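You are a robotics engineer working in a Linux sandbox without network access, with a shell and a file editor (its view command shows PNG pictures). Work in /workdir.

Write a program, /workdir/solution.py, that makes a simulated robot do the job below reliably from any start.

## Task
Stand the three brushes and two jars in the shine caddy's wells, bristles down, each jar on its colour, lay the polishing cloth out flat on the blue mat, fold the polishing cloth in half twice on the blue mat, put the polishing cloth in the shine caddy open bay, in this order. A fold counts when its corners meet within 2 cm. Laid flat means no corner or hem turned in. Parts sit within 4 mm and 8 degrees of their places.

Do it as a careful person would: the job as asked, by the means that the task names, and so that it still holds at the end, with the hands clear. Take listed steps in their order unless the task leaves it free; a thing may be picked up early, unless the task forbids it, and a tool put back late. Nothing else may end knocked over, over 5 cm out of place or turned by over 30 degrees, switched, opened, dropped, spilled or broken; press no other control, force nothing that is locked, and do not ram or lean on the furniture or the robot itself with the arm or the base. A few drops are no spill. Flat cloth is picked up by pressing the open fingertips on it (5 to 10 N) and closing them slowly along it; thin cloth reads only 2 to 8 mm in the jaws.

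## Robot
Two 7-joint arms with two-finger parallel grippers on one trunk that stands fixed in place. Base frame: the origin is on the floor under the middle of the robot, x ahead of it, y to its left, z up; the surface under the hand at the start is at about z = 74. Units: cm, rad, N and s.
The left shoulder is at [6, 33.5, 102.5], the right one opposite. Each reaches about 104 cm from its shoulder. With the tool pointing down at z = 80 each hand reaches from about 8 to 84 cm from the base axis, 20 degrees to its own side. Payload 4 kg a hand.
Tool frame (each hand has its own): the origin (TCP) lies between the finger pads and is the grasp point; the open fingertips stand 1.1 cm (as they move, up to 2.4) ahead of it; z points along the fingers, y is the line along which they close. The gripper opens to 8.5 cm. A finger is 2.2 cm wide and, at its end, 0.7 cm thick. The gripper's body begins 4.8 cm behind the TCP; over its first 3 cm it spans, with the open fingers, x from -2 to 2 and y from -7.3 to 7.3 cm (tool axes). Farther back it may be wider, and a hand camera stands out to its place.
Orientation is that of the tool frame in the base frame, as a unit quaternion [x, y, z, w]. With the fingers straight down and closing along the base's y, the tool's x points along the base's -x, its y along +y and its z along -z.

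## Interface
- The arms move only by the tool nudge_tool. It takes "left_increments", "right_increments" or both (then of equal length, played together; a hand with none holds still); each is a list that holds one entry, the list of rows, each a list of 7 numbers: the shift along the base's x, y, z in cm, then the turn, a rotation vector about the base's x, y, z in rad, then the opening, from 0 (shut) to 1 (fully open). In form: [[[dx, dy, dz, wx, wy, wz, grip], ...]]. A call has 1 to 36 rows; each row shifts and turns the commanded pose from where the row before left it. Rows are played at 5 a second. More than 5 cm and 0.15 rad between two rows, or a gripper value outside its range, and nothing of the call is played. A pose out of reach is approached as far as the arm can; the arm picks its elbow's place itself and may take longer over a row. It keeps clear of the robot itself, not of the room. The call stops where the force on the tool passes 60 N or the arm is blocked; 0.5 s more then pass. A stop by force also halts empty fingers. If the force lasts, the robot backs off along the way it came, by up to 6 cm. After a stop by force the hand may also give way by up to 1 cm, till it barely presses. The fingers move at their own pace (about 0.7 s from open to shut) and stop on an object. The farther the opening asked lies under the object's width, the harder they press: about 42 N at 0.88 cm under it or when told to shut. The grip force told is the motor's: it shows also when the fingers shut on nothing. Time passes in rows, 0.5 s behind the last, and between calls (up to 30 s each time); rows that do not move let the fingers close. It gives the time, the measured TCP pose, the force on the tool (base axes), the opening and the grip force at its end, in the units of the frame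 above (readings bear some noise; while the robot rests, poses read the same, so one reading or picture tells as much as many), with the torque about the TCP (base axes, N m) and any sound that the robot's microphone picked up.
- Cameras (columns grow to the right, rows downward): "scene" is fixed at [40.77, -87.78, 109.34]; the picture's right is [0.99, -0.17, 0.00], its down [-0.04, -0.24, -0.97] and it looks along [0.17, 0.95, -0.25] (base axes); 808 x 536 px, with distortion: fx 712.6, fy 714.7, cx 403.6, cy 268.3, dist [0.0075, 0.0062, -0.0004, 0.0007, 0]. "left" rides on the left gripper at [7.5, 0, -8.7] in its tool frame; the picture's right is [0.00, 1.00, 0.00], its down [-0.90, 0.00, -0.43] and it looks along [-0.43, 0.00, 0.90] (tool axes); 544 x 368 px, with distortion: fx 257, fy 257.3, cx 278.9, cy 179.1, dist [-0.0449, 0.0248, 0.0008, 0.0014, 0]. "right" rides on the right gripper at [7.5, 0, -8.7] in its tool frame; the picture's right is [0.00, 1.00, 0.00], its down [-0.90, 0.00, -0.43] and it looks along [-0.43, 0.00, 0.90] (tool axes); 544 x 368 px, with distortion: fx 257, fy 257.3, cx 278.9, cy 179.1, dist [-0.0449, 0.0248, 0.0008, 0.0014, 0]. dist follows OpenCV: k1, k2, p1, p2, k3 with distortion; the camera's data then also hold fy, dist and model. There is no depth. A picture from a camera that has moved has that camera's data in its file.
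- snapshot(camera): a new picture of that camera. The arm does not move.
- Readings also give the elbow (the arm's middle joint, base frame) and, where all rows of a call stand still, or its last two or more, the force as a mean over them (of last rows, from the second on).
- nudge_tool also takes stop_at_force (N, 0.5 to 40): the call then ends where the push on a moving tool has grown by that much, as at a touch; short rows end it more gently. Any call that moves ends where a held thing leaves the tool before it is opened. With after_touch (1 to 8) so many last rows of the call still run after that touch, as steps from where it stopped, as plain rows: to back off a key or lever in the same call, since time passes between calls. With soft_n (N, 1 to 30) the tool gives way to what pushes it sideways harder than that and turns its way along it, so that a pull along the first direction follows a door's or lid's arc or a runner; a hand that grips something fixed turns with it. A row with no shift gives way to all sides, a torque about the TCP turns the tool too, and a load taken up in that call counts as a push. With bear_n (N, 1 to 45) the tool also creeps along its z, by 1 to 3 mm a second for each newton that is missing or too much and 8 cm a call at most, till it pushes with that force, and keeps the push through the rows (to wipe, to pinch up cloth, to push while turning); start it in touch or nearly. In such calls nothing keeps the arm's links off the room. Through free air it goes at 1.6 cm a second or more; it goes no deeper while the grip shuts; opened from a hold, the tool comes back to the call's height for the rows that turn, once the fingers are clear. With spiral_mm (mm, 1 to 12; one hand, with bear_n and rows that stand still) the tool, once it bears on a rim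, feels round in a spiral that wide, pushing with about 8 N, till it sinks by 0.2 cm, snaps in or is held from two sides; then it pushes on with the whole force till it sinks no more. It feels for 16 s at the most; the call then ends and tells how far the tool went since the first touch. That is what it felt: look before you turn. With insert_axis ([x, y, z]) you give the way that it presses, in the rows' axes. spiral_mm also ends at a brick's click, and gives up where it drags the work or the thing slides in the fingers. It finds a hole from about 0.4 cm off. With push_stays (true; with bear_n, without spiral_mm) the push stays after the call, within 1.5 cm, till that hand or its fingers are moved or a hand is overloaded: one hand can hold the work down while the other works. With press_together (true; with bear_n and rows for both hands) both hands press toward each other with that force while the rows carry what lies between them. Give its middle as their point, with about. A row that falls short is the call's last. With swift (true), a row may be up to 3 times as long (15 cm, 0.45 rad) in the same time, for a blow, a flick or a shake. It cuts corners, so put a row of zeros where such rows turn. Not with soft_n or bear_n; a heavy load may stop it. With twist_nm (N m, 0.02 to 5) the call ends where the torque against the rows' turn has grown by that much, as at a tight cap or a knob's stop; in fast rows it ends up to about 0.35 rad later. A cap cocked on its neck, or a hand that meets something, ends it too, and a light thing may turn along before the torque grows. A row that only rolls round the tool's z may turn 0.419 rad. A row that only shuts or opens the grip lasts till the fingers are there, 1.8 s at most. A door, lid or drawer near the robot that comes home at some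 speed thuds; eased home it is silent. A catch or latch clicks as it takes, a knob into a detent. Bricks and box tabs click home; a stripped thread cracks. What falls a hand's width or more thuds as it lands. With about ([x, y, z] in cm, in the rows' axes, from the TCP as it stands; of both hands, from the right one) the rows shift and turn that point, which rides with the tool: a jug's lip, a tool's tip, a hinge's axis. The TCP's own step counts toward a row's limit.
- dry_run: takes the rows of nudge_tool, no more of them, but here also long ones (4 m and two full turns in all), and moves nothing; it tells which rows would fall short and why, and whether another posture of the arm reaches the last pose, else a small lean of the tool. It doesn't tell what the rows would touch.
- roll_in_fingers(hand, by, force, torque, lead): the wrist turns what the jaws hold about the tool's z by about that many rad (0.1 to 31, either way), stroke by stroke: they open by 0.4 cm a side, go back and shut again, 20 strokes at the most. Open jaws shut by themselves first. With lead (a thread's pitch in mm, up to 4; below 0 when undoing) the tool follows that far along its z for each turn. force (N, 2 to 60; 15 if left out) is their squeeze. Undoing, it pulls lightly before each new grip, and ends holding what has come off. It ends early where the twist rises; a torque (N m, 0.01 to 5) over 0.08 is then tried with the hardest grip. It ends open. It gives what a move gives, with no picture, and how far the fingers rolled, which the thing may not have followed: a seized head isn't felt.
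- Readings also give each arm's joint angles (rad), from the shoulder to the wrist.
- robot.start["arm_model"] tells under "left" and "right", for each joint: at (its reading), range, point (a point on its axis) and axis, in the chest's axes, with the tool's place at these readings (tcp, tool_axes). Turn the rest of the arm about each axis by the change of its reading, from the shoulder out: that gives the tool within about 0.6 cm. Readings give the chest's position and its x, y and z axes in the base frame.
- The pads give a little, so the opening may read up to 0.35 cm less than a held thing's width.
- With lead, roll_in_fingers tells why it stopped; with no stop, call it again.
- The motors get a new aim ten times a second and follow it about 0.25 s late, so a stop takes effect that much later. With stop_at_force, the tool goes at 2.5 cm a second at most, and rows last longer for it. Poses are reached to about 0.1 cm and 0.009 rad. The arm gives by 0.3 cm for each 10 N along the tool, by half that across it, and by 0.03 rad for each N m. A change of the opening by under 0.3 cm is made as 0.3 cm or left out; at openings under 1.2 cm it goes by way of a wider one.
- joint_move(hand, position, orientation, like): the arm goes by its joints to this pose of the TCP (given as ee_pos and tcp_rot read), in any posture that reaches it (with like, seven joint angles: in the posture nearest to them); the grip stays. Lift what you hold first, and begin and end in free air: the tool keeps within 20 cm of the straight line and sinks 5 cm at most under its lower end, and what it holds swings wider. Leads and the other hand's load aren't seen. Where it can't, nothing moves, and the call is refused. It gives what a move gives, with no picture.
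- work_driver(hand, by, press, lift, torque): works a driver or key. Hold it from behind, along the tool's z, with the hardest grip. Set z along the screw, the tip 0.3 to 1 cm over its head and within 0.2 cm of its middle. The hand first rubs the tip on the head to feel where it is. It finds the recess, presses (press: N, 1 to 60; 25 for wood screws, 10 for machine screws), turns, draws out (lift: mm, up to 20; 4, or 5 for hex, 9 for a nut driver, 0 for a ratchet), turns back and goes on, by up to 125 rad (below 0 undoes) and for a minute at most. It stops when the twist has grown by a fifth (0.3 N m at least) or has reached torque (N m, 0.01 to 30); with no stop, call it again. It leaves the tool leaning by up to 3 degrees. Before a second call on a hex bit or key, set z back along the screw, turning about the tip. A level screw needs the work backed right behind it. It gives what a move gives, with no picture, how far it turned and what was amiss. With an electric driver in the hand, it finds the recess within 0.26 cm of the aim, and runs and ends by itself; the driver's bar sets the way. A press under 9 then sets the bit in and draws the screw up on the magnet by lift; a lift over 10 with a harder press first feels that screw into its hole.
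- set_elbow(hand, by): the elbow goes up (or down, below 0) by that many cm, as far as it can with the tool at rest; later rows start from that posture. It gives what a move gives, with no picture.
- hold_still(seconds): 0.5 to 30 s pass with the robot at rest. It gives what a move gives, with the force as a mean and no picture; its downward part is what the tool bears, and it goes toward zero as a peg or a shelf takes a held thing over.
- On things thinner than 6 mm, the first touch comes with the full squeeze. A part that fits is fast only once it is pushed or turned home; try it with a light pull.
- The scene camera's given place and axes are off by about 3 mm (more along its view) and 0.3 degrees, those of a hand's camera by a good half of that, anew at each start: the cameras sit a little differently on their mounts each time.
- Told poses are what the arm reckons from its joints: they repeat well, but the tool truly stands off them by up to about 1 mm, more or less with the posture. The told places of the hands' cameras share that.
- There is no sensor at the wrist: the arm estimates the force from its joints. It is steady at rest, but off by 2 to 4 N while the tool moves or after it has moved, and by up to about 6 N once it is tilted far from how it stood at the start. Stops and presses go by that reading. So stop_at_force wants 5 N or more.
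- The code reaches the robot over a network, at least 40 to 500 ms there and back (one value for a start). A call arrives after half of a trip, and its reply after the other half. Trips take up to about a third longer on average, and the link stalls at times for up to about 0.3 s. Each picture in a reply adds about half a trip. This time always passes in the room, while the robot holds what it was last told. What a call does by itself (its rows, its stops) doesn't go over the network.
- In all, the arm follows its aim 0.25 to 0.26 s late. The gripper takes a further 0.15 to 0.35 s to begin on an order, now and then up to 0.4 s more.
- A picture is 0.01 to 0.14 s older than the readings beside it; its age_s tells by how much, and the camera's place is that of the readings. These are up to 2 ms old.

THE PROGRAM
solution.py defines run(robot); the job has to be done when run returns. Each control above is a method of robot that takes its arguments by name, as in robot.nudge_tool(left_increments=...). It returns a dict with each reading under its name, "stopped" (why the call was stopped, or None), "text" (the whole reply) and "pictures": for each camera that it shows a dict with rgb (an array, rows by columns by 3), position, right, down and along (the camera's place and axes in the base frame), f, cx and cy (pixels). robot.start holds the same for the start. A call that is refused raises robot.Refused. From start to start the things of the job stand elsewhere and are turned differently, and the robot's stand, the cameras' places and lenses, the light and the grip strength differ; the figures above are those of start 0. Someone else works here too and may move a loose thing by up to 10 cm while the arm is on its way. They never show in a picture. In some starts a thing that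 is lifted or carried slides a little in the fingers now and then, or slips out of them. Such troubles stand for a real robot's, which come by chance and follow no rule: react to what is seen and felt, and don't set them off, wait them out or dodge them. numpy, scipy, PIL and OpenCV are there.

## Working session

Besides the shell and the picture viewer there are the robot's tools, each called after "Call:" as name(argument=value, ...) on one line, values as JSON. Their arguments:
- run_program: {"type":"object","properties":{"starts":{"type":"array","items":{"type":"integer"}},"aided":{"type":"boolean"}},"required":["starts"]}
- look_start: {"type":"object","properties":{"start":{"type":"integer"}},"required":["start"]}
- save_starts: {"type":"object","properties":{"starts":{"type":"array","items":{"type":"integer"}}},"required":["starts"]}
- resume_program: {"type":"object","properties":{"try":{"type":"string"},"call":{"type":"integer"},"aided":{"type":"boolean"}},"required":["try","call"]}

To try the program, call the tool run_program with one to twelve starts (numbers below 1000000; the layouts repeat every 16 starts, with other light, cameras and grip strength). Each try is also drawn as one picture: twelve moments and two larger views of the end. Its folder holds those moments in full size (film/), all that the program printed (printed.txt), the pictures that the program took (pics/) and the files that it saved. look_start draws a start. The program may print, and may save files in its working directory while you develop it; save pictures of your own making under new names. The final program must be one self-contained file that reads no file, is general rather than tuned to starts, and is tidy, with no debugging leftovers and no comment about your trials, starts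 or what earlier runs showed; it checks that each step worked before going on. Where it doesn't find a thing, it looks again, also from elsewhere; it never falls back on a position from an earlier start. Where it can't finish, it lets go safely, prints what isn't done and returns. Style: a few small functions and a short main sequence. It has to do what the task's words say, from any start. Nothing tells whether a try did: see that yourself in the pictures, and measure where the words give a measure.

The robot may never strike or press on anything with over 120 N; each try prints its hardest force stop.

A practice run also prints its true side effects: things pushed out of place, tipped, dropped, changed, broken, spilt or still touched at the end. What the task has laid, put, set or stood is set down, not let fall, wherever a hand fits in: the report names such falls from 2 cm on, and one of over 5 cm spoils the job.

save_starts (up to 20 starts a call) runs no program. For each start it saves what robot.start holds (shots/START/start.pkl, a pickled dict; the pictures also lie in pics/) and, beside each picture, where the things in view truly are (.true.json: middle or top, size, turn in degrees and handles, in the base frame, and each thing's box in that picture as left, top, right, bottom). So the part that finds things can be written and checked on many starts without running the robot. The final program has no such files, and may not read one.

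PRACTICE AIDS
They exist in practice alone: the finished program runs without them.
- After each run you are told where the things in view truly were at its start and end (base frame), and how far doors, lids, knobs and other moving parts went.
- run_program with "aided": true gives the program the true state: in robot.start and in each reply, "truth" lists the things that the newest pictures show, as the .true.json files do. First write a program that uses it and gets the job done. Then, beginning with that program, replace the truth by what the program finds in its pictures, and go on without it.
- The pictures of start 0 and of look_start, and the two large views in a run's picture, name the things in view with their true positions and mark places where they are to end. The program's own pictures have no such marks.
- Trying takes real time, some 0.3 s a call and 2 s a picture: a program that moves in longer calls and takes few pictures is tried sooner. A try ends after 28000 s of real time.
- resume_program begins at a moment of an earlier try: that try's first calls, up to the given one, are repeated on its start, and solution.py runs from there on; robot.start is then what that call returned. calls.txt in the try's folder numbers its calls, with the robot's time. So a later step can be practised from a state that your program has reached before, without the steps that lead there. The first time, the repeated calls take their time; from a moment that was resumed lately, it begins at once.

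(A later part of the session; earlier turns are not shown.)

```bash
cd /workdir && cat src/motion.py src/vision.py
```

```text
from collections import namedtuple

import cv2
import numpy as np
from scipy.optimize import least_squares
from scipy.spatial.transform import Rotation

HANDS = ("left", "right")
OTHER = {"left": "right", "right": "left"}
SIDE = {"left": 1, "right": -1}
TABLE = 74.0
MAT = TABLE + 0.1
OPEN = 8.5
WRIST_TO_TCP = 30.95
WRIST_REACH = 71.5
MOST_LEAN = 56
CAMERA_ON_TOP = Rotation.from_quat([1, 0, 0, 0])
UP = np.array([0.0, 0.0, 1.0])
CAMERA = np.array([7.5, 0.0, -8.7])


class Failed(Exception):
    """A step did not work out."""


# ---------------------------------------------------------------- geometry

def unit(v):
    return np.asarray(v, float) / (np.linalg.norm(v) + 1e-9)


def heading(degrees):
    return np.array([np.cos(np.radians(degrees)), np.sin(np.radians(degrees))])


def bearing(v):
    return np.degrees(np.arctan2(v[1], v[0]))


def wrap(degrees, period=360):
    return (degrees + period / 2) % period - period / 2


def at(xy, z):
    return np.array([xy[0], xy[1], z], float)


def aim(yaw=0, lean=0, roll=0):
    """Tool pointing down, camera on the far side, leaning forward along the yaw (degrees)."""
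    return Rotation.from_euler("ZXY", [yaw, roll, -lean], degrees=True) * CAMERA_ON_TOP


def angles(turn):
    yaw, roll, pitch = (turn * CAMERA_ON_TOP.inv()).as_euler("ZXY", degrees=True)
    return np.array([yaw, -pitch, roll])


def shoulder(hand):
    return np.array([6.0, 33.5 * SIDE[hand], 102.5])


def reaches(hand, point, turn):
    wrist = point - WRIST_TO_TCP * turn.apply(UP)
    return np.linalg.norm(wrist - shoulder(hand)) < WRIST_REACH


def least_lean(hand, points, yaw, least=0):
    """The smallest lean with which the hand reaches all the points, or else the largest one."""
    return next((lean for lean in range(least, MOST_LEAN) if all(reaches(hand, p, aim(yaw, lean)) for p in points)), MOST_LEAN)


def tip_ahead(gap):
    """How far the fingertips stand ahead of the TCP at this opening."""
    return 2.4 - 1.3 * (gap / OPEN) ** 2


def tips_at(point, turn):
    """The pose that puts the shut fingertips at the point."""
    return point - tip_ahead(0) * turn.apply(UP), turn


# ---------------------------------------------------------------- arms

class Arms:
    """Moves both hands along straight legs and keeps track of their commanded poses."""

    def __init__(self, robot):
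        self.robot = robot
        self.reading = robot.start
        self.place, self.turn, self.gap = {}, {}, {}
        self.camera_shift = {hand: np.zeros(2) for hand in HANDS}
        for hand in HANDS:
            self.sync(hand)
            self.gap[hand] = OPEN

    def sync(self, hand):
        self.place[hand] = self.tcp(hand)
        self.turn[hand] = Rotation.from_quat(self.reading[hand + "_tcp_rot"])

    def tcp(self, hand):
        return np.array(self.reading[hand + "_ee_pos"], float)

    def width(self, hand):
        return self.reading[hand + "_finger_gap"]

    def force(self, hand):
        return np.array(self.reading[hand + "_ft_force"], float)

    def look(self, camera):
        picture = dict(self.robot.snapshot(camera=camera)["pictures"][camera])
        picture["position"] = picture["position"] + self.camera_shift.get(camera, np.zeros(2)) @ [picture["right"], picture["down"]]
        return picture

    def play(self, rows, **options):
        """Plays rows for one or both hands; True if all of them were played in full."""
        for first in range(0, len(next(iter(rows.values()))), 36):
            part = {hand: np.array(own[first:first + 36], float) for hand, own in rows.items()}
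            self.reading = self.robot.nudge_tool(
                **{hand + "_increments": [own.tolist()] for hand, own in part.items()}, **options)
            cut = bool(self.reading["stopped"]) or "out of reach" in self.reading["text"]
            for hand, own in part.items():
                self.place[hand] = self.place[hand] + own[:, :3].sum(0)
                for row in own:
                    self.turn[hand] = Rotation.from_rotvec(row[3:6]) * self.turn[hand]
                self.gap[hand] = own[-1, 6] * OPEN
                if cut or np.linalg.norm(self.place[hand] - self.tcp(hand)) > 0.8:
                    self.sync(hand)
            if cut:
                return False
        return True

    def move(self, *legs, step=4.0, ease=False, rest=0, **options):
        """Each leg maps hands to (place, turn, gap), where None or a missing item means no change."""
        hands = [hand for hand in HANDS if any(hand in leg for leg in legs)]
        now = {hand: (self.place[hand], self.turn[hand], self.gap[hand]) for hand in hands}
        rows = {hand: [] for hand in hands}
        for leg in legs:
            goal = {hand: [old if new is None else new for old, new in
                           zip(now[hand], [*leg.get(hand, ()), None, None, None])] for hand in hands}
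            changes = {hand: self.change(now[hand], goal[hand]) for hand in hands}
            count = max(max(1, np.linalg.norm(c[:3]) / step, np.linalg.norm(c[3:]) / 0.143) for c in changes.values())
            share = np.linspace(0, 1, int(np.ceil(count * (1.6 if ease else 1))) + 1)
            if ease:
                share = (1 - np.cos(np.pi * share)) / 2
            for hand in hands:
                rows[hand] += [[*part * changes[hand], goal[hand][2] / OPEN] for part in np.diff(share)]
            now = goal
        for hand in hands:
            rows[hand] += [[0] * 6 + [now[hand][2] / OPEN]] * rest
        return self.play(rows, **options)

    @staticmethod
    def change(start, goal):
        """The shift and the turn that lead from one pose to another."""
        return np.r_[np.subtract(goal[0], start[0]), (goal[1] * start[1].inv()).as_rotvec()]

    def raise_elbows(self, hands=HANDS):
        for hand in hands:
            self.reading = self.robot.set_elbow(hand=hand, by=30)

    def fell_short(self):
        return not self.reading["stopped"] or "blocked" in self.reading["text"]

    def twisted(self, hand, swing=2.2):
        joints = self.reading[hand + "_joint angles"]
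        return abs(joints[0]) > swing or abs(joints[4]) > 1.6 or abs(joints[6]) > 2.4

    def untwist(self, hand, place, turn):
        """Brings an arm whose shoulder or wrist has flipped over back to its usual posture, at a pose in free air."""
        print("## untwist", hand, self.reading[hand + "_joint angles"])
        try:
            self.reading = self.robot.joint_move(hand=hand, position=list(place), orientation=turn.as_quat().tolist(),
                                                 like=[0, 0.5, 0, 1.7, 0, 0.6, 0])
        except self.robot.Refused:
            self.raise_elbows([hand])
        self.sync(hand)

    def turn_cameras_up(self):
        """Half a turn of each wrist, the way its joint allows, so that leaning lifts the camera."""
        self.play({hand: [[0, 0, 0, 0, 0, np.sign(self.reading[hand + "_joint angles"][6]) * SIDE[hand] * np.pi / 8, 1]] * 8
                   for hand in HANDS})


# ---------------------------------------------------------------- pictures

def project(picture, points):
    """Pixel coordinates of points given in the base frame."""
    ray = np.asarray(points, float) - picture["position"]
    depth = np.maximum(ray @ picture["along"], 1e-3)
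    x = np.clip(ray @ picture["right"] / depth, -2, 2)
    y = np.clip(ray @ picture["down"] / depth, -2, 2)
    k1, k2, p1, p2, k3 = picture["dist"]
    r2 = x * x + y * y
    gain = 1 + r2 * (k1 + r2 * (k2 + r2 * k3))
    u = x * gain + 2 * p1 * x * y + p2 * (r2 + 2 * x * x)
    v = y * gain + 2 * p2 * x * y + p1 * (r2 + 2 * y * y)
    return np.stack([picture["f"] * u + picture["cx"], picture["fy"] * v + picture["cy"]], -1)


def rays(picture, pixels):
    """Unit directions in the base frame of the lines of sight through the pixels."""
    lens = np.array([[picture["f"], 0, picture["cx"]], [0, picture["fy"], picture["cy"]], [0, 0, 1]])
    flat = cv2.undistortPoints(np.asarray(pixels, float).reshape(-1, 1, 2), lens, np.asarray(picture["dist"], float))
    sight = flat[:, 0] @ np.array([picture["right"], picture["down"]]) + picture["along"]
    return sight / np.linalg.norm(sight, axis=1, keepdims=True)


def sample(picture, points):
    """Colours that the picture shows at a 2-D array of points; black outside it."""
    pixels = project(picture, points).astype(np.float32)
    return cv2.remap(picture["rgb"], pixels[..., 0], pixels[..., 1], cv2.INTER_LINEAR)


class Plan:
    """A picture redrawn as a map of the level plane at height z."""

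    def __init__(self, picture, z, low, high, cell=0.1):
        self.low, self.cell = np.array(low, float), cell
        x, y = np.meshgrid(np.arange(low[0], high[0], cell), np.arange(low[1], high[1], cell))
        self.xy = np.dstack([x, y])
        self.rgb = sample(picture, np.dstack([x, y, np.full_like(x, z)]))

    def lookup(self, layer, spots):
        """The values of a layer of this map at spots given in cm."""
        cells = np.clip(np.round((spots - self.low) / self.cell).astype(int), 0, np.array(layer.shape[1::-1]) - 1)
        return layer[cells[..., 1], cells[..., 0]]

    def outlines(self, mask, least_area):
        """Outlines of the mask's patches in cm, the largest first."""
        mask = cv2.morphologyEx(mask.astype(np.uint8), cv2.MORPH_OPEN, np.ones((3, 3), np.uint8))
        found = cv2.findContours(mask, cv2.RETR_EXTERNAL, cv2.CHAIN_APPROX_NONE)[0]
        found = [c[:, 0] * self.cell + self.low for c in found]
        return sorted((c for c in found if area(c) > least_area), key=area, reverse=True)


def area(outline):
    return cv2.contourArea(outline.astype(np.float32))


def disc(radius):
    return cv2.getStructuringElement(cv2.MORPH_ELLIPSE, (2 * radius + 1, 2 * radius + 1))


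def channels(rgb):
    return cv2.split(cv2.GaussianBlur(rgb, (0, 0), 1.0).astype(np.float32) + 4)


def green(rgb):
    r, g, b = channels(rgb)
    return (g > 1.17 * r) & (g > 1.04 * b) & (g > 25)


def blue(rgb):
    r, g, b = channels(rgb)
    return (b > 1.45 * r) & (b > 1.2 * g) & (b > 40)
```

```bash
cd /workdir && cat src/shapes.py src/parts.py
```

```text
# ---------------------------------------------------------------- finding rigid things by their edges
# A pose is (x, y, z of the foot, yaw). An edge point is (u, v, normal u, normal v, lowest and highest height);
# its normal points to the side where the thing's tint is weaker.

def circle(u, v, radius, low, high, sign=1):
    return [[*([u, v] + radius * heading(a)), *(sign * heading(a)), low, high] for a in range(0, 360, 12)]


def oblong(u, v, long, wide, low, high, sign=1):
    across, along = (np.linspace(0.6 - size / 2, size / 2 - 0.6, 6 + int(1.5 * size)) for size in (wide, long))
    return ([[u + s * long / 2, v + t, s * sign, 0, low, high] for s in (1, -1) for t in across]
            + [[u + t, v + s * wide / 2, 0, s * sign, low, high] for s in (1, -1) for t in along])


def leaning(profile, tilt):
    """Edges, seen from above, of a round thing given as (height, radius) that leans along u; and its middle's height."""
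    heights = np.linspace(profile[0][0], profile[-1][0], 60)
    rings = [[[*(np.interp(h, *np.transpose(profile)) * heading(a)), h - heights.mean()] for a in range(0, 360, 6)] for h in heights]
    points = Rotation.from_euler("y", tilt, degrees=True).apply(np.vstack(rings))
    middle, cells = -points[:, 2].min(), np.round(points[:, :2] / 0.05).astype(np.int32) + 120
    mask = np.zeros((240, 240), np.uint8)
    for ring in cells.reshape(60, -1, 2):
        cv2.fillConvexPoly(mask, ring, 1)
    mask = cv2.morphologyEx(mask, cv2.MORPH_CLOSE, disc(3))
    rim = (cv2.findContours(mask, cv2.RETR_EXTERNAL, cv2.CHAIN_APPROX_NONE)[0][0][:, 0] - 120) * 0.05
    edges = []
    for spot, step in zip(rim[::6], (np.roll(rim, -4, 0) - np.roll(rim, 4, 0))[::6]):
        away = np.linalg.norm(points[:, :2] - spot, axis=1)
        near = points[away < away.min() + 0.04, 2] + middle
        edges.append([*spot, *unit([-step[1], step[0]]), near.min(), near.max()])
    return edges, middle


def axes_of(pose):
    return np.array([heading(pose[3]), heading(pose[3] + 90)])


def spot_on(pose, u, v):
    return pose[:2] + np.array([u, v]) @ axes_of(pose)


class Shape:
    """The edges of a thing, and the mix of colour channels in which they show."""

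    def __init__(self, tint, edges, contrast, cell, yaws=(0,)):
        self.tint, self.edges = np.array(tint, np.float32), np.array(edges)
        self.contrast, self.cell, self.yaws = contrast, cell, yaws

    def shade(self, rgb):
        return np.log(rgb.astype(np.float32) + 12) @ self.tint

    def slopes(self, plan):
        """How the tint falls off across a map, with weak edges damped and strong ones levelled."""
        down, across = np.gradient(-cv2.GaussianBlur(self.shade(plan.rgb), (0, 0), 1.0))
        return np.array([across, down]) / (np.hypot(across, down) + self.contrast / 6)

    def search(self, picture, foot, low, high, count=1):
        """The likeliest poses of the thing, standing on the level foot between the corners low and high."""
        heights = np.round(self.edges[:, 4:].sum(1) / self.cell / 10) * self.cell * 5
        plans = {height: Plan(picture, foot + height, low, high, self.cell) for height in set(heights)}
        slopes = {height: self.slopes(plan) for height, plan in plans.items()}
        half = int(np.linalg.norm(self.edges[:, :2], axis=1).max() / self.cell) + 1
        scores = []
        for yaw in self.yaws:
            scores.append(0)
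            for height, slope in slopes.items():
                edges, axes = self.edges[heights == height], axes_of([0, 0, 0, yaw])
                column, row = np.round(edges[:, :2] @ axes / self.cell).astype(int).T + half
                for layer, weights in zip(slope, (edges[:, 2:4] @ axes).T):
                    kernel = np.zeros((2 * half + 1, 2 * half + 1), np.float32)
                    np.add.at(kernel, (row, column), weights)
                    scores[-1] += cv2.filter2D(layer, -1, kernel, borderType=cv2.BORDER_CONSTANT)
        best, turn, xy = np.max(scores, 0), np.argmax(scores, 0), plans[heights[0]].xy
        poses = []
        for _ in range(count):
            cell = np.unravel_index(np.argmax(best), best.shape)
            poses.append(np.array([*xy[cell], foot, self.yaws[turn[cell]]]))
            best[np.linalg.norm(xy - xy[cell], axis=2) < 2] = -np.inf
        return poses

    def measure(self, picture, pose, span):
        """For each edge point: how it moves with the pose, how far off the picture shows it, and how clearly."""
        arm, normal = self.edges[:, :2] @ axes_of(pose), self.edges[:, 2:4] @ axes_of(pose)
        outward = np.sum((pose[:2] + arm - picture["position"][:2]) * normal, axis=1)
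        z = pose[2] + np.where(outward < 0, self.edges[:, 4], self.edges[:, 5])
        steps = np.arange(-span - 0.1, span + 0.101, 0.02)
        xy = (pose[:2] + arm)[:, None] + steps[:, None] * normal[:, None]
        shade = cv2.GaussianBlur(self.shade(sample(picture, np.dstack([xy, 0 * xy[..., 0] + z[:, None]]))), (9, 1), 2)
        drop = shade[:, :-10] - shade[:, 10:]
        turning = np.radians(arm[:, 0] * normal[:, 1] - arm[:, 1] * normal[:, 0]) * (len(self.yaws) > 1)
        rates = np.column_stack([normal, outward / (picture["position"][2] - z), turning])
        return rates, steps[5 + np.argmax(drop, 1)], np.clip(drop.max(1) / self.contrast, 0, 1)

    def fit(self, pictures, pose, reach=0.5, level=False):
        """The pose that best explains the edges near a guess, and the share of the edge points that agree."""
        pose = np.array(pose, float)
        for span in (reach, 0.6 * reach, 0.2, 0.15, 0.15):
            rates, offset, weight = map(np.concatenate, zip(*[self.measure(picture, pose, span) for picture in pictures]))
            rates[:, 2] *= not level
            change = least_squares(lambda d: np.r_[weight * (rates @ d - offset), 0.1 * d], np.zeros(4),
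                                   loss="cauchy", f_scale=span / 4).x
            pose += change
        return pose, np.mean((weight > 0.5) & (np.abs(rates @ change - offset) < 0.09))

    def find(self, pictures, feet, middle, count=1, half=(27, 20), level=False):
        """Fitted poses with their agreement, the best first and no two at one place."""
        low, high = np.subtract(middle[:2], half), np.add(middle[:2], half)
        return distinct([self.fit(pictures, pose, 3 * self.cell, level)
                         for foot in feet for pose in self.search(pictures[0], foot, low, high, count)])


def apart(pose, others, distance):
    return all(np.linalg.norm(pose[:2] - other[:2]) > distance for other in others)


def distinct(fits):
    found = []
    for pose, agreement in sorted(fits, key=lambda fit: -fit[1]):
        if apart(pose, [other for other, _ in found], 2.5):
            found.append((pose, agreement))
    return found


JAR_WELLS, DAUBER_WELLS, BRUSH_SLOT = [(7.4, 5.6), (14.6, 5.6)], [(14.6, -0.2), (7.4, -0.2)], (11.0, -6.0)
BAY_MIDDLE, BAY_LONG, BAY_WIDE = -6.65, 21.3, 16.8
CADDY_HEIGHT, CADDY_FLOOR = 2.8, 0.8

CADDY = Shape([1, 0, -0.6], oblong(0, 0, 36, 18.2, 2.8, 2.8) + oblong(*BRUSH_SLOT, 10.2, 3.8, 2.8, 2.8, -1)
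              + sum((circle(*well, 2.5, 2.8, 2.8, -1) for well in JAR_WELLS), [])
              + sum((circle(*well, 1.6, 2.8, 2.8, -1) for well in DAUBER_WELLS), []), 0.1, 0.3, range(-90, 91, 2))
JAR = Shape([0, 1, 0], circle(0, 0, 1.93, 4.2, 4.2) + circle(0, 0, 1.68, 4.2, 4.2, -1), 0.08, 0.08)
DAUBER = Shape([0, 1, 0], circle(0, 0, 1.5, 1.5, 2.6) + circle(0, 0, 0.87, 7.0, 7.0), 0.1, 0.1)
BRUSH = Shape([1, -2, 1], oblong(0, 0, 10, 3.6, 2.2, 3.5), 0.15, 0.2, range(-90, 90, 4))


def tipped_shapes(tint, profile, tilts, contrast):
    """(shape, tilt, height of the middle) of a round thing at each of the tilts."""
    outlines = [leaning(profile, tilt) for tilt in tilts]
    return [(Shape(tint, edges, contrast, 0.2, range(-180, 180, 12) if tilt % 180 else (0,)), tilt, middle)
            for tilt, (edges, middle) in zip(tilts, outlines)]


TIPPED_JARS = tipped_shapes([0, -1, 0], [(0, 2.3), (0.2, 2.4), (4.0, 2.4), (4.2, 2.3)], (90, 65, 45, 25, 180), 0.25)
TIPPED_DAUBERS = tipped_shapes([0, 1, 0], [(1.45, 1.5), (2.7, 1.5), (3.3, 0.75), (6.4, 0.78), (7.1, 0.87), (7.6, 0.7), (7.8, 0.3)],
                               (98, 112, 70, 84, 40, 55, 15, 27), 0.1)


# ---------------------------------------------------------------- standing the parts in the caddy

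Part = namedtuple("Part", "name shape tipped height discs radius width grip sure sure_tipped")
JAR_PART = Part("jar", JAR, TIPPED_JARS, 4.2, [0], 2.4, 4.8, 4.6, 0.7, 0.45)
BRUSH_PART = Part("shine brush", BRUSH, [], 4.0, [-3.4, 0, 3.4], 2.0, 3.6, 4.6, 0.55, 1)
DAUBER_PART = Part("dauber brush", DAUBER, TIPPED_DAUBERS, 7.8, [0], 1.5, 1.75, 6.5, 0.58, 0.58)
GRIP_LEAN = 35
HOVER = TABLE + 12.5


def look_down(arms, spot, z, yaw=0, lean=25, gap=OPEN):
    """A picture by the right hand from straight above the spot."""
    turn = aim(yaw, lean)
    arms.move({"right": (at(arms.place["right"], max(arms.place["right"][2], HOVER)),)},
              {"right": (at(spot[:2] - turn.apply(CAMERA)[:2], z), turn, gap)}, rest=1)
    return arms.look("right")


def view_caddy(arms, near=None):
    """The caddy's pose and a picture from above it."""
    for spot in [near] * (near is not None) + list(np.array([(69.0, -22), (66, -36), (66, -6)])):
        picture = look_down(arms, spot, TABLE + 24)
        caddy, agreement = CADDY.find([picture], [TABLE], spot, half=(30, 30))[0]
        if np.linalg.norm(caddy[:2] - spot[:2]) > 4 and agreement > 0.3:
            picture = look_down(arms, caddy, TABLE + 24)
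            caddy, agreement = CADDY.fit([picture], caddy, 0.8)
        print("## caddy", caddy, round(agreement, 2))
        if agreement > 0.35:
            return caddy, picture
    raise Failed("the caddy was not found")


def views_around(arms, caddy, picture):
    """The picture in hand, then pictures from other places around the caddy."""
    yield picture
    for shift in ((6, 10), (6, -10), (-12, 8), (-12, -8)):
        yield look_down(arms, caddy[:2] + shift, TABLE + 24)


def redness(picture, spot, z):
    colours = sample(picture, [[at(spot[:2] + 1.3 * heading(a), z) for a in range(0, 360, 10)]])[0] + 4.0
    return np.percentile(colours[:, 0] / colours[:, 2], 70)


def place_of(caddy, well):
    """The pose of a part that stands in the well."""
    return np.array([*spot_on(caddy, *well), caddy[2] + CADDY_FLOOR, caddy[3]])


def upright_parts(picture, caddy, part, seated):
    """Poses of the parts of one kind that stand upright outside the wells given as seated."""
    found = part.shape.find([picture], caddy[2] + np.array([0.5, CADDY_HEIGHT]), caddy, 4)
    print("##  ", part.name, [(pose.round(1).tolist(), round(agreement, 2)) for pose, agreement in found[:3]])
    return [pose for pose, agreement in found
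            if agreement > part.sure and apart(pose, [place_of(caddy, well) for well in seated], 2.0)]


def is_seated(picture, caddy, part, well):
    pose, agreement = part.shape.fit([picture], place_of(caddy, well), 0.3, level=True)
    print("## seated?", part.name, pose - place_of(caddy, well), round(agreement, 2))
    return agreement > 0.75 * part.sure and np.linalg.norm(pose[:2] - spot_on(caddy, *well)) < 0.35


def grip_part(arms, part, place, turn, gap, slack=0.8):
    """Comes down on the place with open fingers and shuts them."""
    arms.move({"right": (at(place, max(HOVER, place[2] + 3)), turn, gap)})
    if not arms.move({"right": (place,)}, step=0.6, stop_at_force=6):
        print("## short", arms.tcp("right") - place)
        if np.linalg.norm(arms.tcp("right") - place) > slack:
            raise Failed(f"the fingers met something on their way to the {part.name}")
        arms.move({"right": (arms.place["right"] + 0.15 * UP,)})
    arms.move({"right": (None, None, 0)}, rest=1)
    print("## width", arms.width("right"))
    if not part.width - 0.7 < arms.width("right") < 2 * part.radius + 0.4:
        raise Failed(f"the {part.name} was missed")


def take_part(arms, part, pose, yaw):
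    """Looks at an upright part from close by and grips it."""
    gap = part.width + 1.8
    pose, agreement = part.shape.fit([look_down(arms, pose, HOVER, yaw, GRIP_LEAN, gap + 1)], pose, 0.8)
    print("## close", pose, round(agreement, 2), true_pose(arms, pose))
    if agreement < 0.7 * part.sure:
        raise Failed(f"the {part.name} has been moved")
    grip_part(arms, part, pose[:3] + part.grip * UP, aim(pose[3] if part is BRUSH_PART else yaw, GRIP_LEAN), gap)


def bring(arms, part, *legs, **options):
    """A move after which the right hand must still hold the part."""
    arms.move(*({"right": leg} for leg in legs), **options)
    if arms.width("right") < 0.3 * part.width or "left the tool" in arms.reading["text"]:
        raise Failed(f"the {part.name} slipped out of the fingers")


def carry_level(part, pose, caddy, well, others):
    """The lowest level for the part's foot at which it clears the caddy and the other parts on its way."""
    corner = spot_on(caddy, 1, well[1])
    way = np.vstack([np.linspace(pose[:2], corner, 20), np.linspace(corner, spot_on(caddy, *well), 10)])
    way = np.vstack([way + u * heading(caddy[3]) for u in part.discs])
    tops = [place[2] + other.height + 0.8 for other, place in others for u in other.discs
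            if np.linalg.norm(way - spot_on(place, u, 0), axis=1).min() < part.radius + other.radius + 0.7]
    return max([caddy[2] + CADDY_HEIGHT + 1.4, pose[2] + 1.5] + tops)


def sight_well(arms, part, caddy, well, z):
    """Holds the part short of its well; the poses of the caddy and of the part as one picture shows them."""
    for _ in range(3):
        bring(arms, part, (at(spot_on(caddy, 1, well[1]), z), aim(caddy[3], GRIP_LEAN)), ease=True, rest=1, step=3)
        picture = arms.look("right")
        seen, agreement = CADDY.fit([picture], caddy, 0.6)
        if agreement > 0.3:
            break
        caddy = CADDY.find([picture], [TABLE], caddy, half=(30, 30))[0][0]
    else:
        raise Failed("the wells are not in sight")
    held, part_seen = np.array([*arms.tcp("right") - part.grip * UP, caddy[3]]), 0
    if part is not DAUBER_PART:
        held, part_seen = part.shape.fit([picture], held, 0.6)
    print("## held", held, round(part_seen, 2), true_pose(arms, held), "caddy", round(agreement, 2), true_pose(arms, seen, 1))
    return seen, held


def seat_part(arms, part, caddy, well, level):
    """Carries the held part over its well, lines it up by sight and lowers it in; True if it went in."""
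    z = level + part.grip
    bring(arms, part, (at(arms.place["right"], z),), ease=True, step=1.5)
    caddy, held = sight_well(arms, part, caddy, well, z)
    goal = place_of(caddy, well)[:3] + arms.place["right"] - held[:3]
    turn = aim(angles(arms.turn["right"])[0] + (caddy[3] - held[3]) * (part is BRUSH_PART), GRIP_LEAN)
    bring(arms, part, (at(goal, z), turn), (goal + 3.2 * UP,), ease=True, step=3)
    bring(arms, part, (goal - 0.5 * UP,), step=0.25, stop_at_force=6)
    print("## lowered", arms.tcp("right") - goal, arms.force("right"))
    if arms.tcp("right")[2] > goal[2] + 1.3:
        bring(arms, part, (), rest=1, bear_n=8, spiral_mm=4, insert_axis=[0, 0, -1])
        print("## spiral", arms.tcp("right") - goal, arms.force("right"))
    return arms.tcp("right")[2] < goal[2] + 1.3


def footprints(others):
    return [spot_on(pose, u, 0) for part, pose in others for u in part.discs]


def set_in_bay(arms, part, caddy, others, *turns):
    """Goes through the turns on its way to the freest spot of the bay, and lowers the held part there."""
    def room(spot):
        return min([8] + [np.linalg.norm(own - other) for own in footprints([(part, [*spot, 0, caddy[3]])]) for other in footprints(others)])

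    spot = max((spot_on(caddy, u, v) for u in (-7, -3.5, -10, 0) for v in (0, -3.5, 3.5) if u + part.discs[-1] < 1), key=room)
    bring(arms, part, (at(arms.place["right"], HOVER + 1),), ease=True, step=2)
    bring(arms, part, *[tips_at(at(spot, HOVER), turn) for turn in turns], ease=True, step=3)
    bring(arms, part, (at(arms.place["right"], caddy[2] + CADDY_FLOOR + 0.5),), step=0.4, stop_at_force=5)
    print("## set", arms.tcp("right"), angles(arms.turn["right"]))


def release_part(arms):
    if arms.gap["right"] == 0:
        arms.move({"right": (None, None, min(arms.width("right") + 1.3, OPEN))}, rest=1)
    arms.move({"right": (at(arms.place["right"], max(arms.place["right"][2], HOVER)),)}, step=2)


def tipped_spots(picture, caddy, part, others):
    """Where the picture shows something like a part that has tipped over."""
    feet = caddy[2] + np.array([CADDY_FLOOR, CADDY_HEIGHT])
    found = distinct([fit for shape, _, _ in part.tipped[::2] for fit in shape.find([picture], feet, caddy, 5, level=True)])
    return [pose for pose, agreement in found if agreement > 0.25 and apart(pose, footprints(others), 2.6)][:5]


def locate_tipped(arms, caddy, part, near):
    """(score, pose, tilt, height of the middle) of the tipped part that best explains two pictures from above a spot."""
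    def score(pose, agreement):
        inside = np.all(np.abs((pose[:2] - caddy[:2]) @ axes_of(caddy).T) < [18, 9])
        rise = pose[2] - caddy[2] - CADDY_FLOOR * inside
        return agreement - 0.3 * max(0, -0.3 - rise, rise - 4.5) - 0.15 * (not inside) - apart(pose, [near], 3)

    pictures = [look_down(arms, near[:2] + [0, aside], HOVER + 3) for aside in (-5, 5)]
    return max(((score(pose, agreement), pose, tilt, height) for shape, tilt, height in part.tipped
                for pose, agreement in shape.find(pictures, caddy[2] + np.array([0.8, 2.4]), near, 2, (7, 7))), key=lambda fit: fit[0])


def clear_of_walls(spot, caddy, yaw, gap):
    """The nearest spot at which open fingers fit between the walls of the bay."""
    own = (spot - spot_on(caddy, BAY_MIDDLE, 0)) @ axes_of(caddy).T
    half = np.array([BAY_LONG, BAY_WIDE]) / 2
    room = half - np.array([1.3, gap / 2 + 0.9]) @ np.abs(axes_of([0, 0, 0, yaw - caddy[3]]))
    return spot + (np.clip(own, -room, room) - own) @ axes_of(caddy) * np.all(np.abs(own) < half)


def stand_up(arms, part, caddy, others, pose, tilt, height):
    """Grips a tipped part across its axis, turns it upright as far as the arm allows and sets it in the bay."""
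    jar = part is JAR_PART
    if not apart(pose, [spot_on(caddy, *well) for well in JAR_WELLS], 1.5) and pose[2] < caddy[2] + CADDY_HEIGHT - 1:
        tilt, height = min(tilt, 25), max(height, 3.6)
    yaw = wrap(pose[3], 180) if jar and tilt >= 90 else np.clip(wrap(pose[3] - 20) + 20, -135, 175)
    by, most, gap = min(tilt, 68 if jar else 92), 58 if jar else 78, part.width + 1.7
    lean = max(20 - by / 2, -15)
    along = np.random.uniform(-0.3, 0.3) + (0 if jar else 1.8)
    tips = at(pose, pose[2] + height) + along * at(np.sin(np.radians(tilt)) * heading(pose[3]), np.cos(np.radians(tilt)))
    if tips[2] < caddy[2] + CADDY_HEIGHT + 1:
        tips[:2] = clear_of_walls(tips[:2], caddy, yaw, gap)
    for forward in range(0, 45, 3):
        turn = Rotation.from_euler("y", -forward, degrees=True) * aim(yaw, lean)
        place = tips_at(tips + 1.4 * turn.apply(UP), turn)[0]
        if reaches("right", at(place, HOVER), turn):
            break
    lean += forward * np.cos(np.radians(yaw))
    print("## stand up", part.name, pose, tilt, "yaw", yaw, "lean", lean, forward, true_pose(arms, pose))
    grip_part(arms, part, place, turn, gap, 1.6)
    set_in_bay(arms, part, caddy, others, aim(0, max(lean, -5)), aim(0, min(lean + by, most)))


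def next_step(arms, caddy, picture, jobs, seated):
    """Seats the first part that stands ready, else stands one up that has tipped over."""
    todo = [(part, well) for part, well in jobs if well not in seated]
    kinds = {part.name: part for part, _ in todo}.values()
    for picture in views_around(arms, caddy, picture):
        loose = [(part, pose) for part in kinds for pose in upright_parts(picture, caddy, part, seated)]
        others = loose + [(part, place_of(caddy, well)) for part, well in jobs if well in seated]
        for part, well in todo:
            poses = [pose for kind, pose in loose if kind is part and (part is not JAR_PART or
                     (redness(picture, pose, pose[2] + part.height) > 1.3) == (well == jobs[-2][1]))]
            if poses:
                pose = min(poses, key=lambda pose: pose[1])
                others = [other for other in others if other[1] is not pose]
                level = max(carry_level(part, pose, caddy, well, others), (caddy[2] + 7) * (len(loose) < len(todo)))
                take_part(arms, part, pose, caddy[3])
                if seat_part(arms, part, caddy, well, level):
                    return seated.append(well)
                return set_in_bay(arms, part, caddy, others, arms.turn["right"])
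        fits = [(*locate_tipped(arms, caddy, part, spot), part) for part in kinds for spot in tipped_spots(picture, caddy, part, others)]
        print("## fits", [(round(fit[0], 2), fit[1].round(1).tolist(), fit[2]) for fit in fits])
        fits = sorted((fit for fit in fits if fit[0] > fit[-1].sure_tipped and apart(fit[1], footprints(others), 2.6)), key=lambda fit: -fit[0])
        if fits:
            others += [(fit[-1], fit[1]) for fit in fits if apart(fit[1], [fits[0][1]], 3)]
            return stand_up(arms, fits[0][-1], caddy, others, *fits[0][1:4])
    raise Failed(f"the {todo[0][0].name} was not found")


def stand_parts(arms):
    """Stands the brushes and jars in their wells, in an order that leaves room for the fingers."""
    caddy, _ = view_caddy(arms)
    caddy, picture = view_caddy(arms, caddy)
    black, brown = sorted(JAR_WELLS, key=lambda well: redness(picture, place_of(caddy, well), caddy[2] + CADDY_FLOOR))
    jobs = [(DAUBER_PART, DAUBER_WELLS[0]), (BRUSH_PART, BRUSH_SLOT), (DAUBER_PART, DAUBER_WELLS[1]),
            (JAR_PART, brown), (JAR_PART, black)]
    seated = []
    for _ in range(20):
        try:
            next_step(arms, caddy, picture, jobs, seated)
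        except Failed as trouble:
            print("## trouble", trouble)
        release_part(arms)
        if len(seated) == len(jobs):
            picture = look_down(arms, spot_on(caddy, 9, 0), TABLE + 20)
            caddy = CADDY.fit([picture], caddy, 0.6)[0]
            seated = [well for part, well in jobs if is_seated(picture, caddy, part, well)]
            if len(seated) == len(jobs):
                return caddy
        caddy, picture = view_caddy(arms, caddy)
    raise Failed("not all parts stand in their wells")
```

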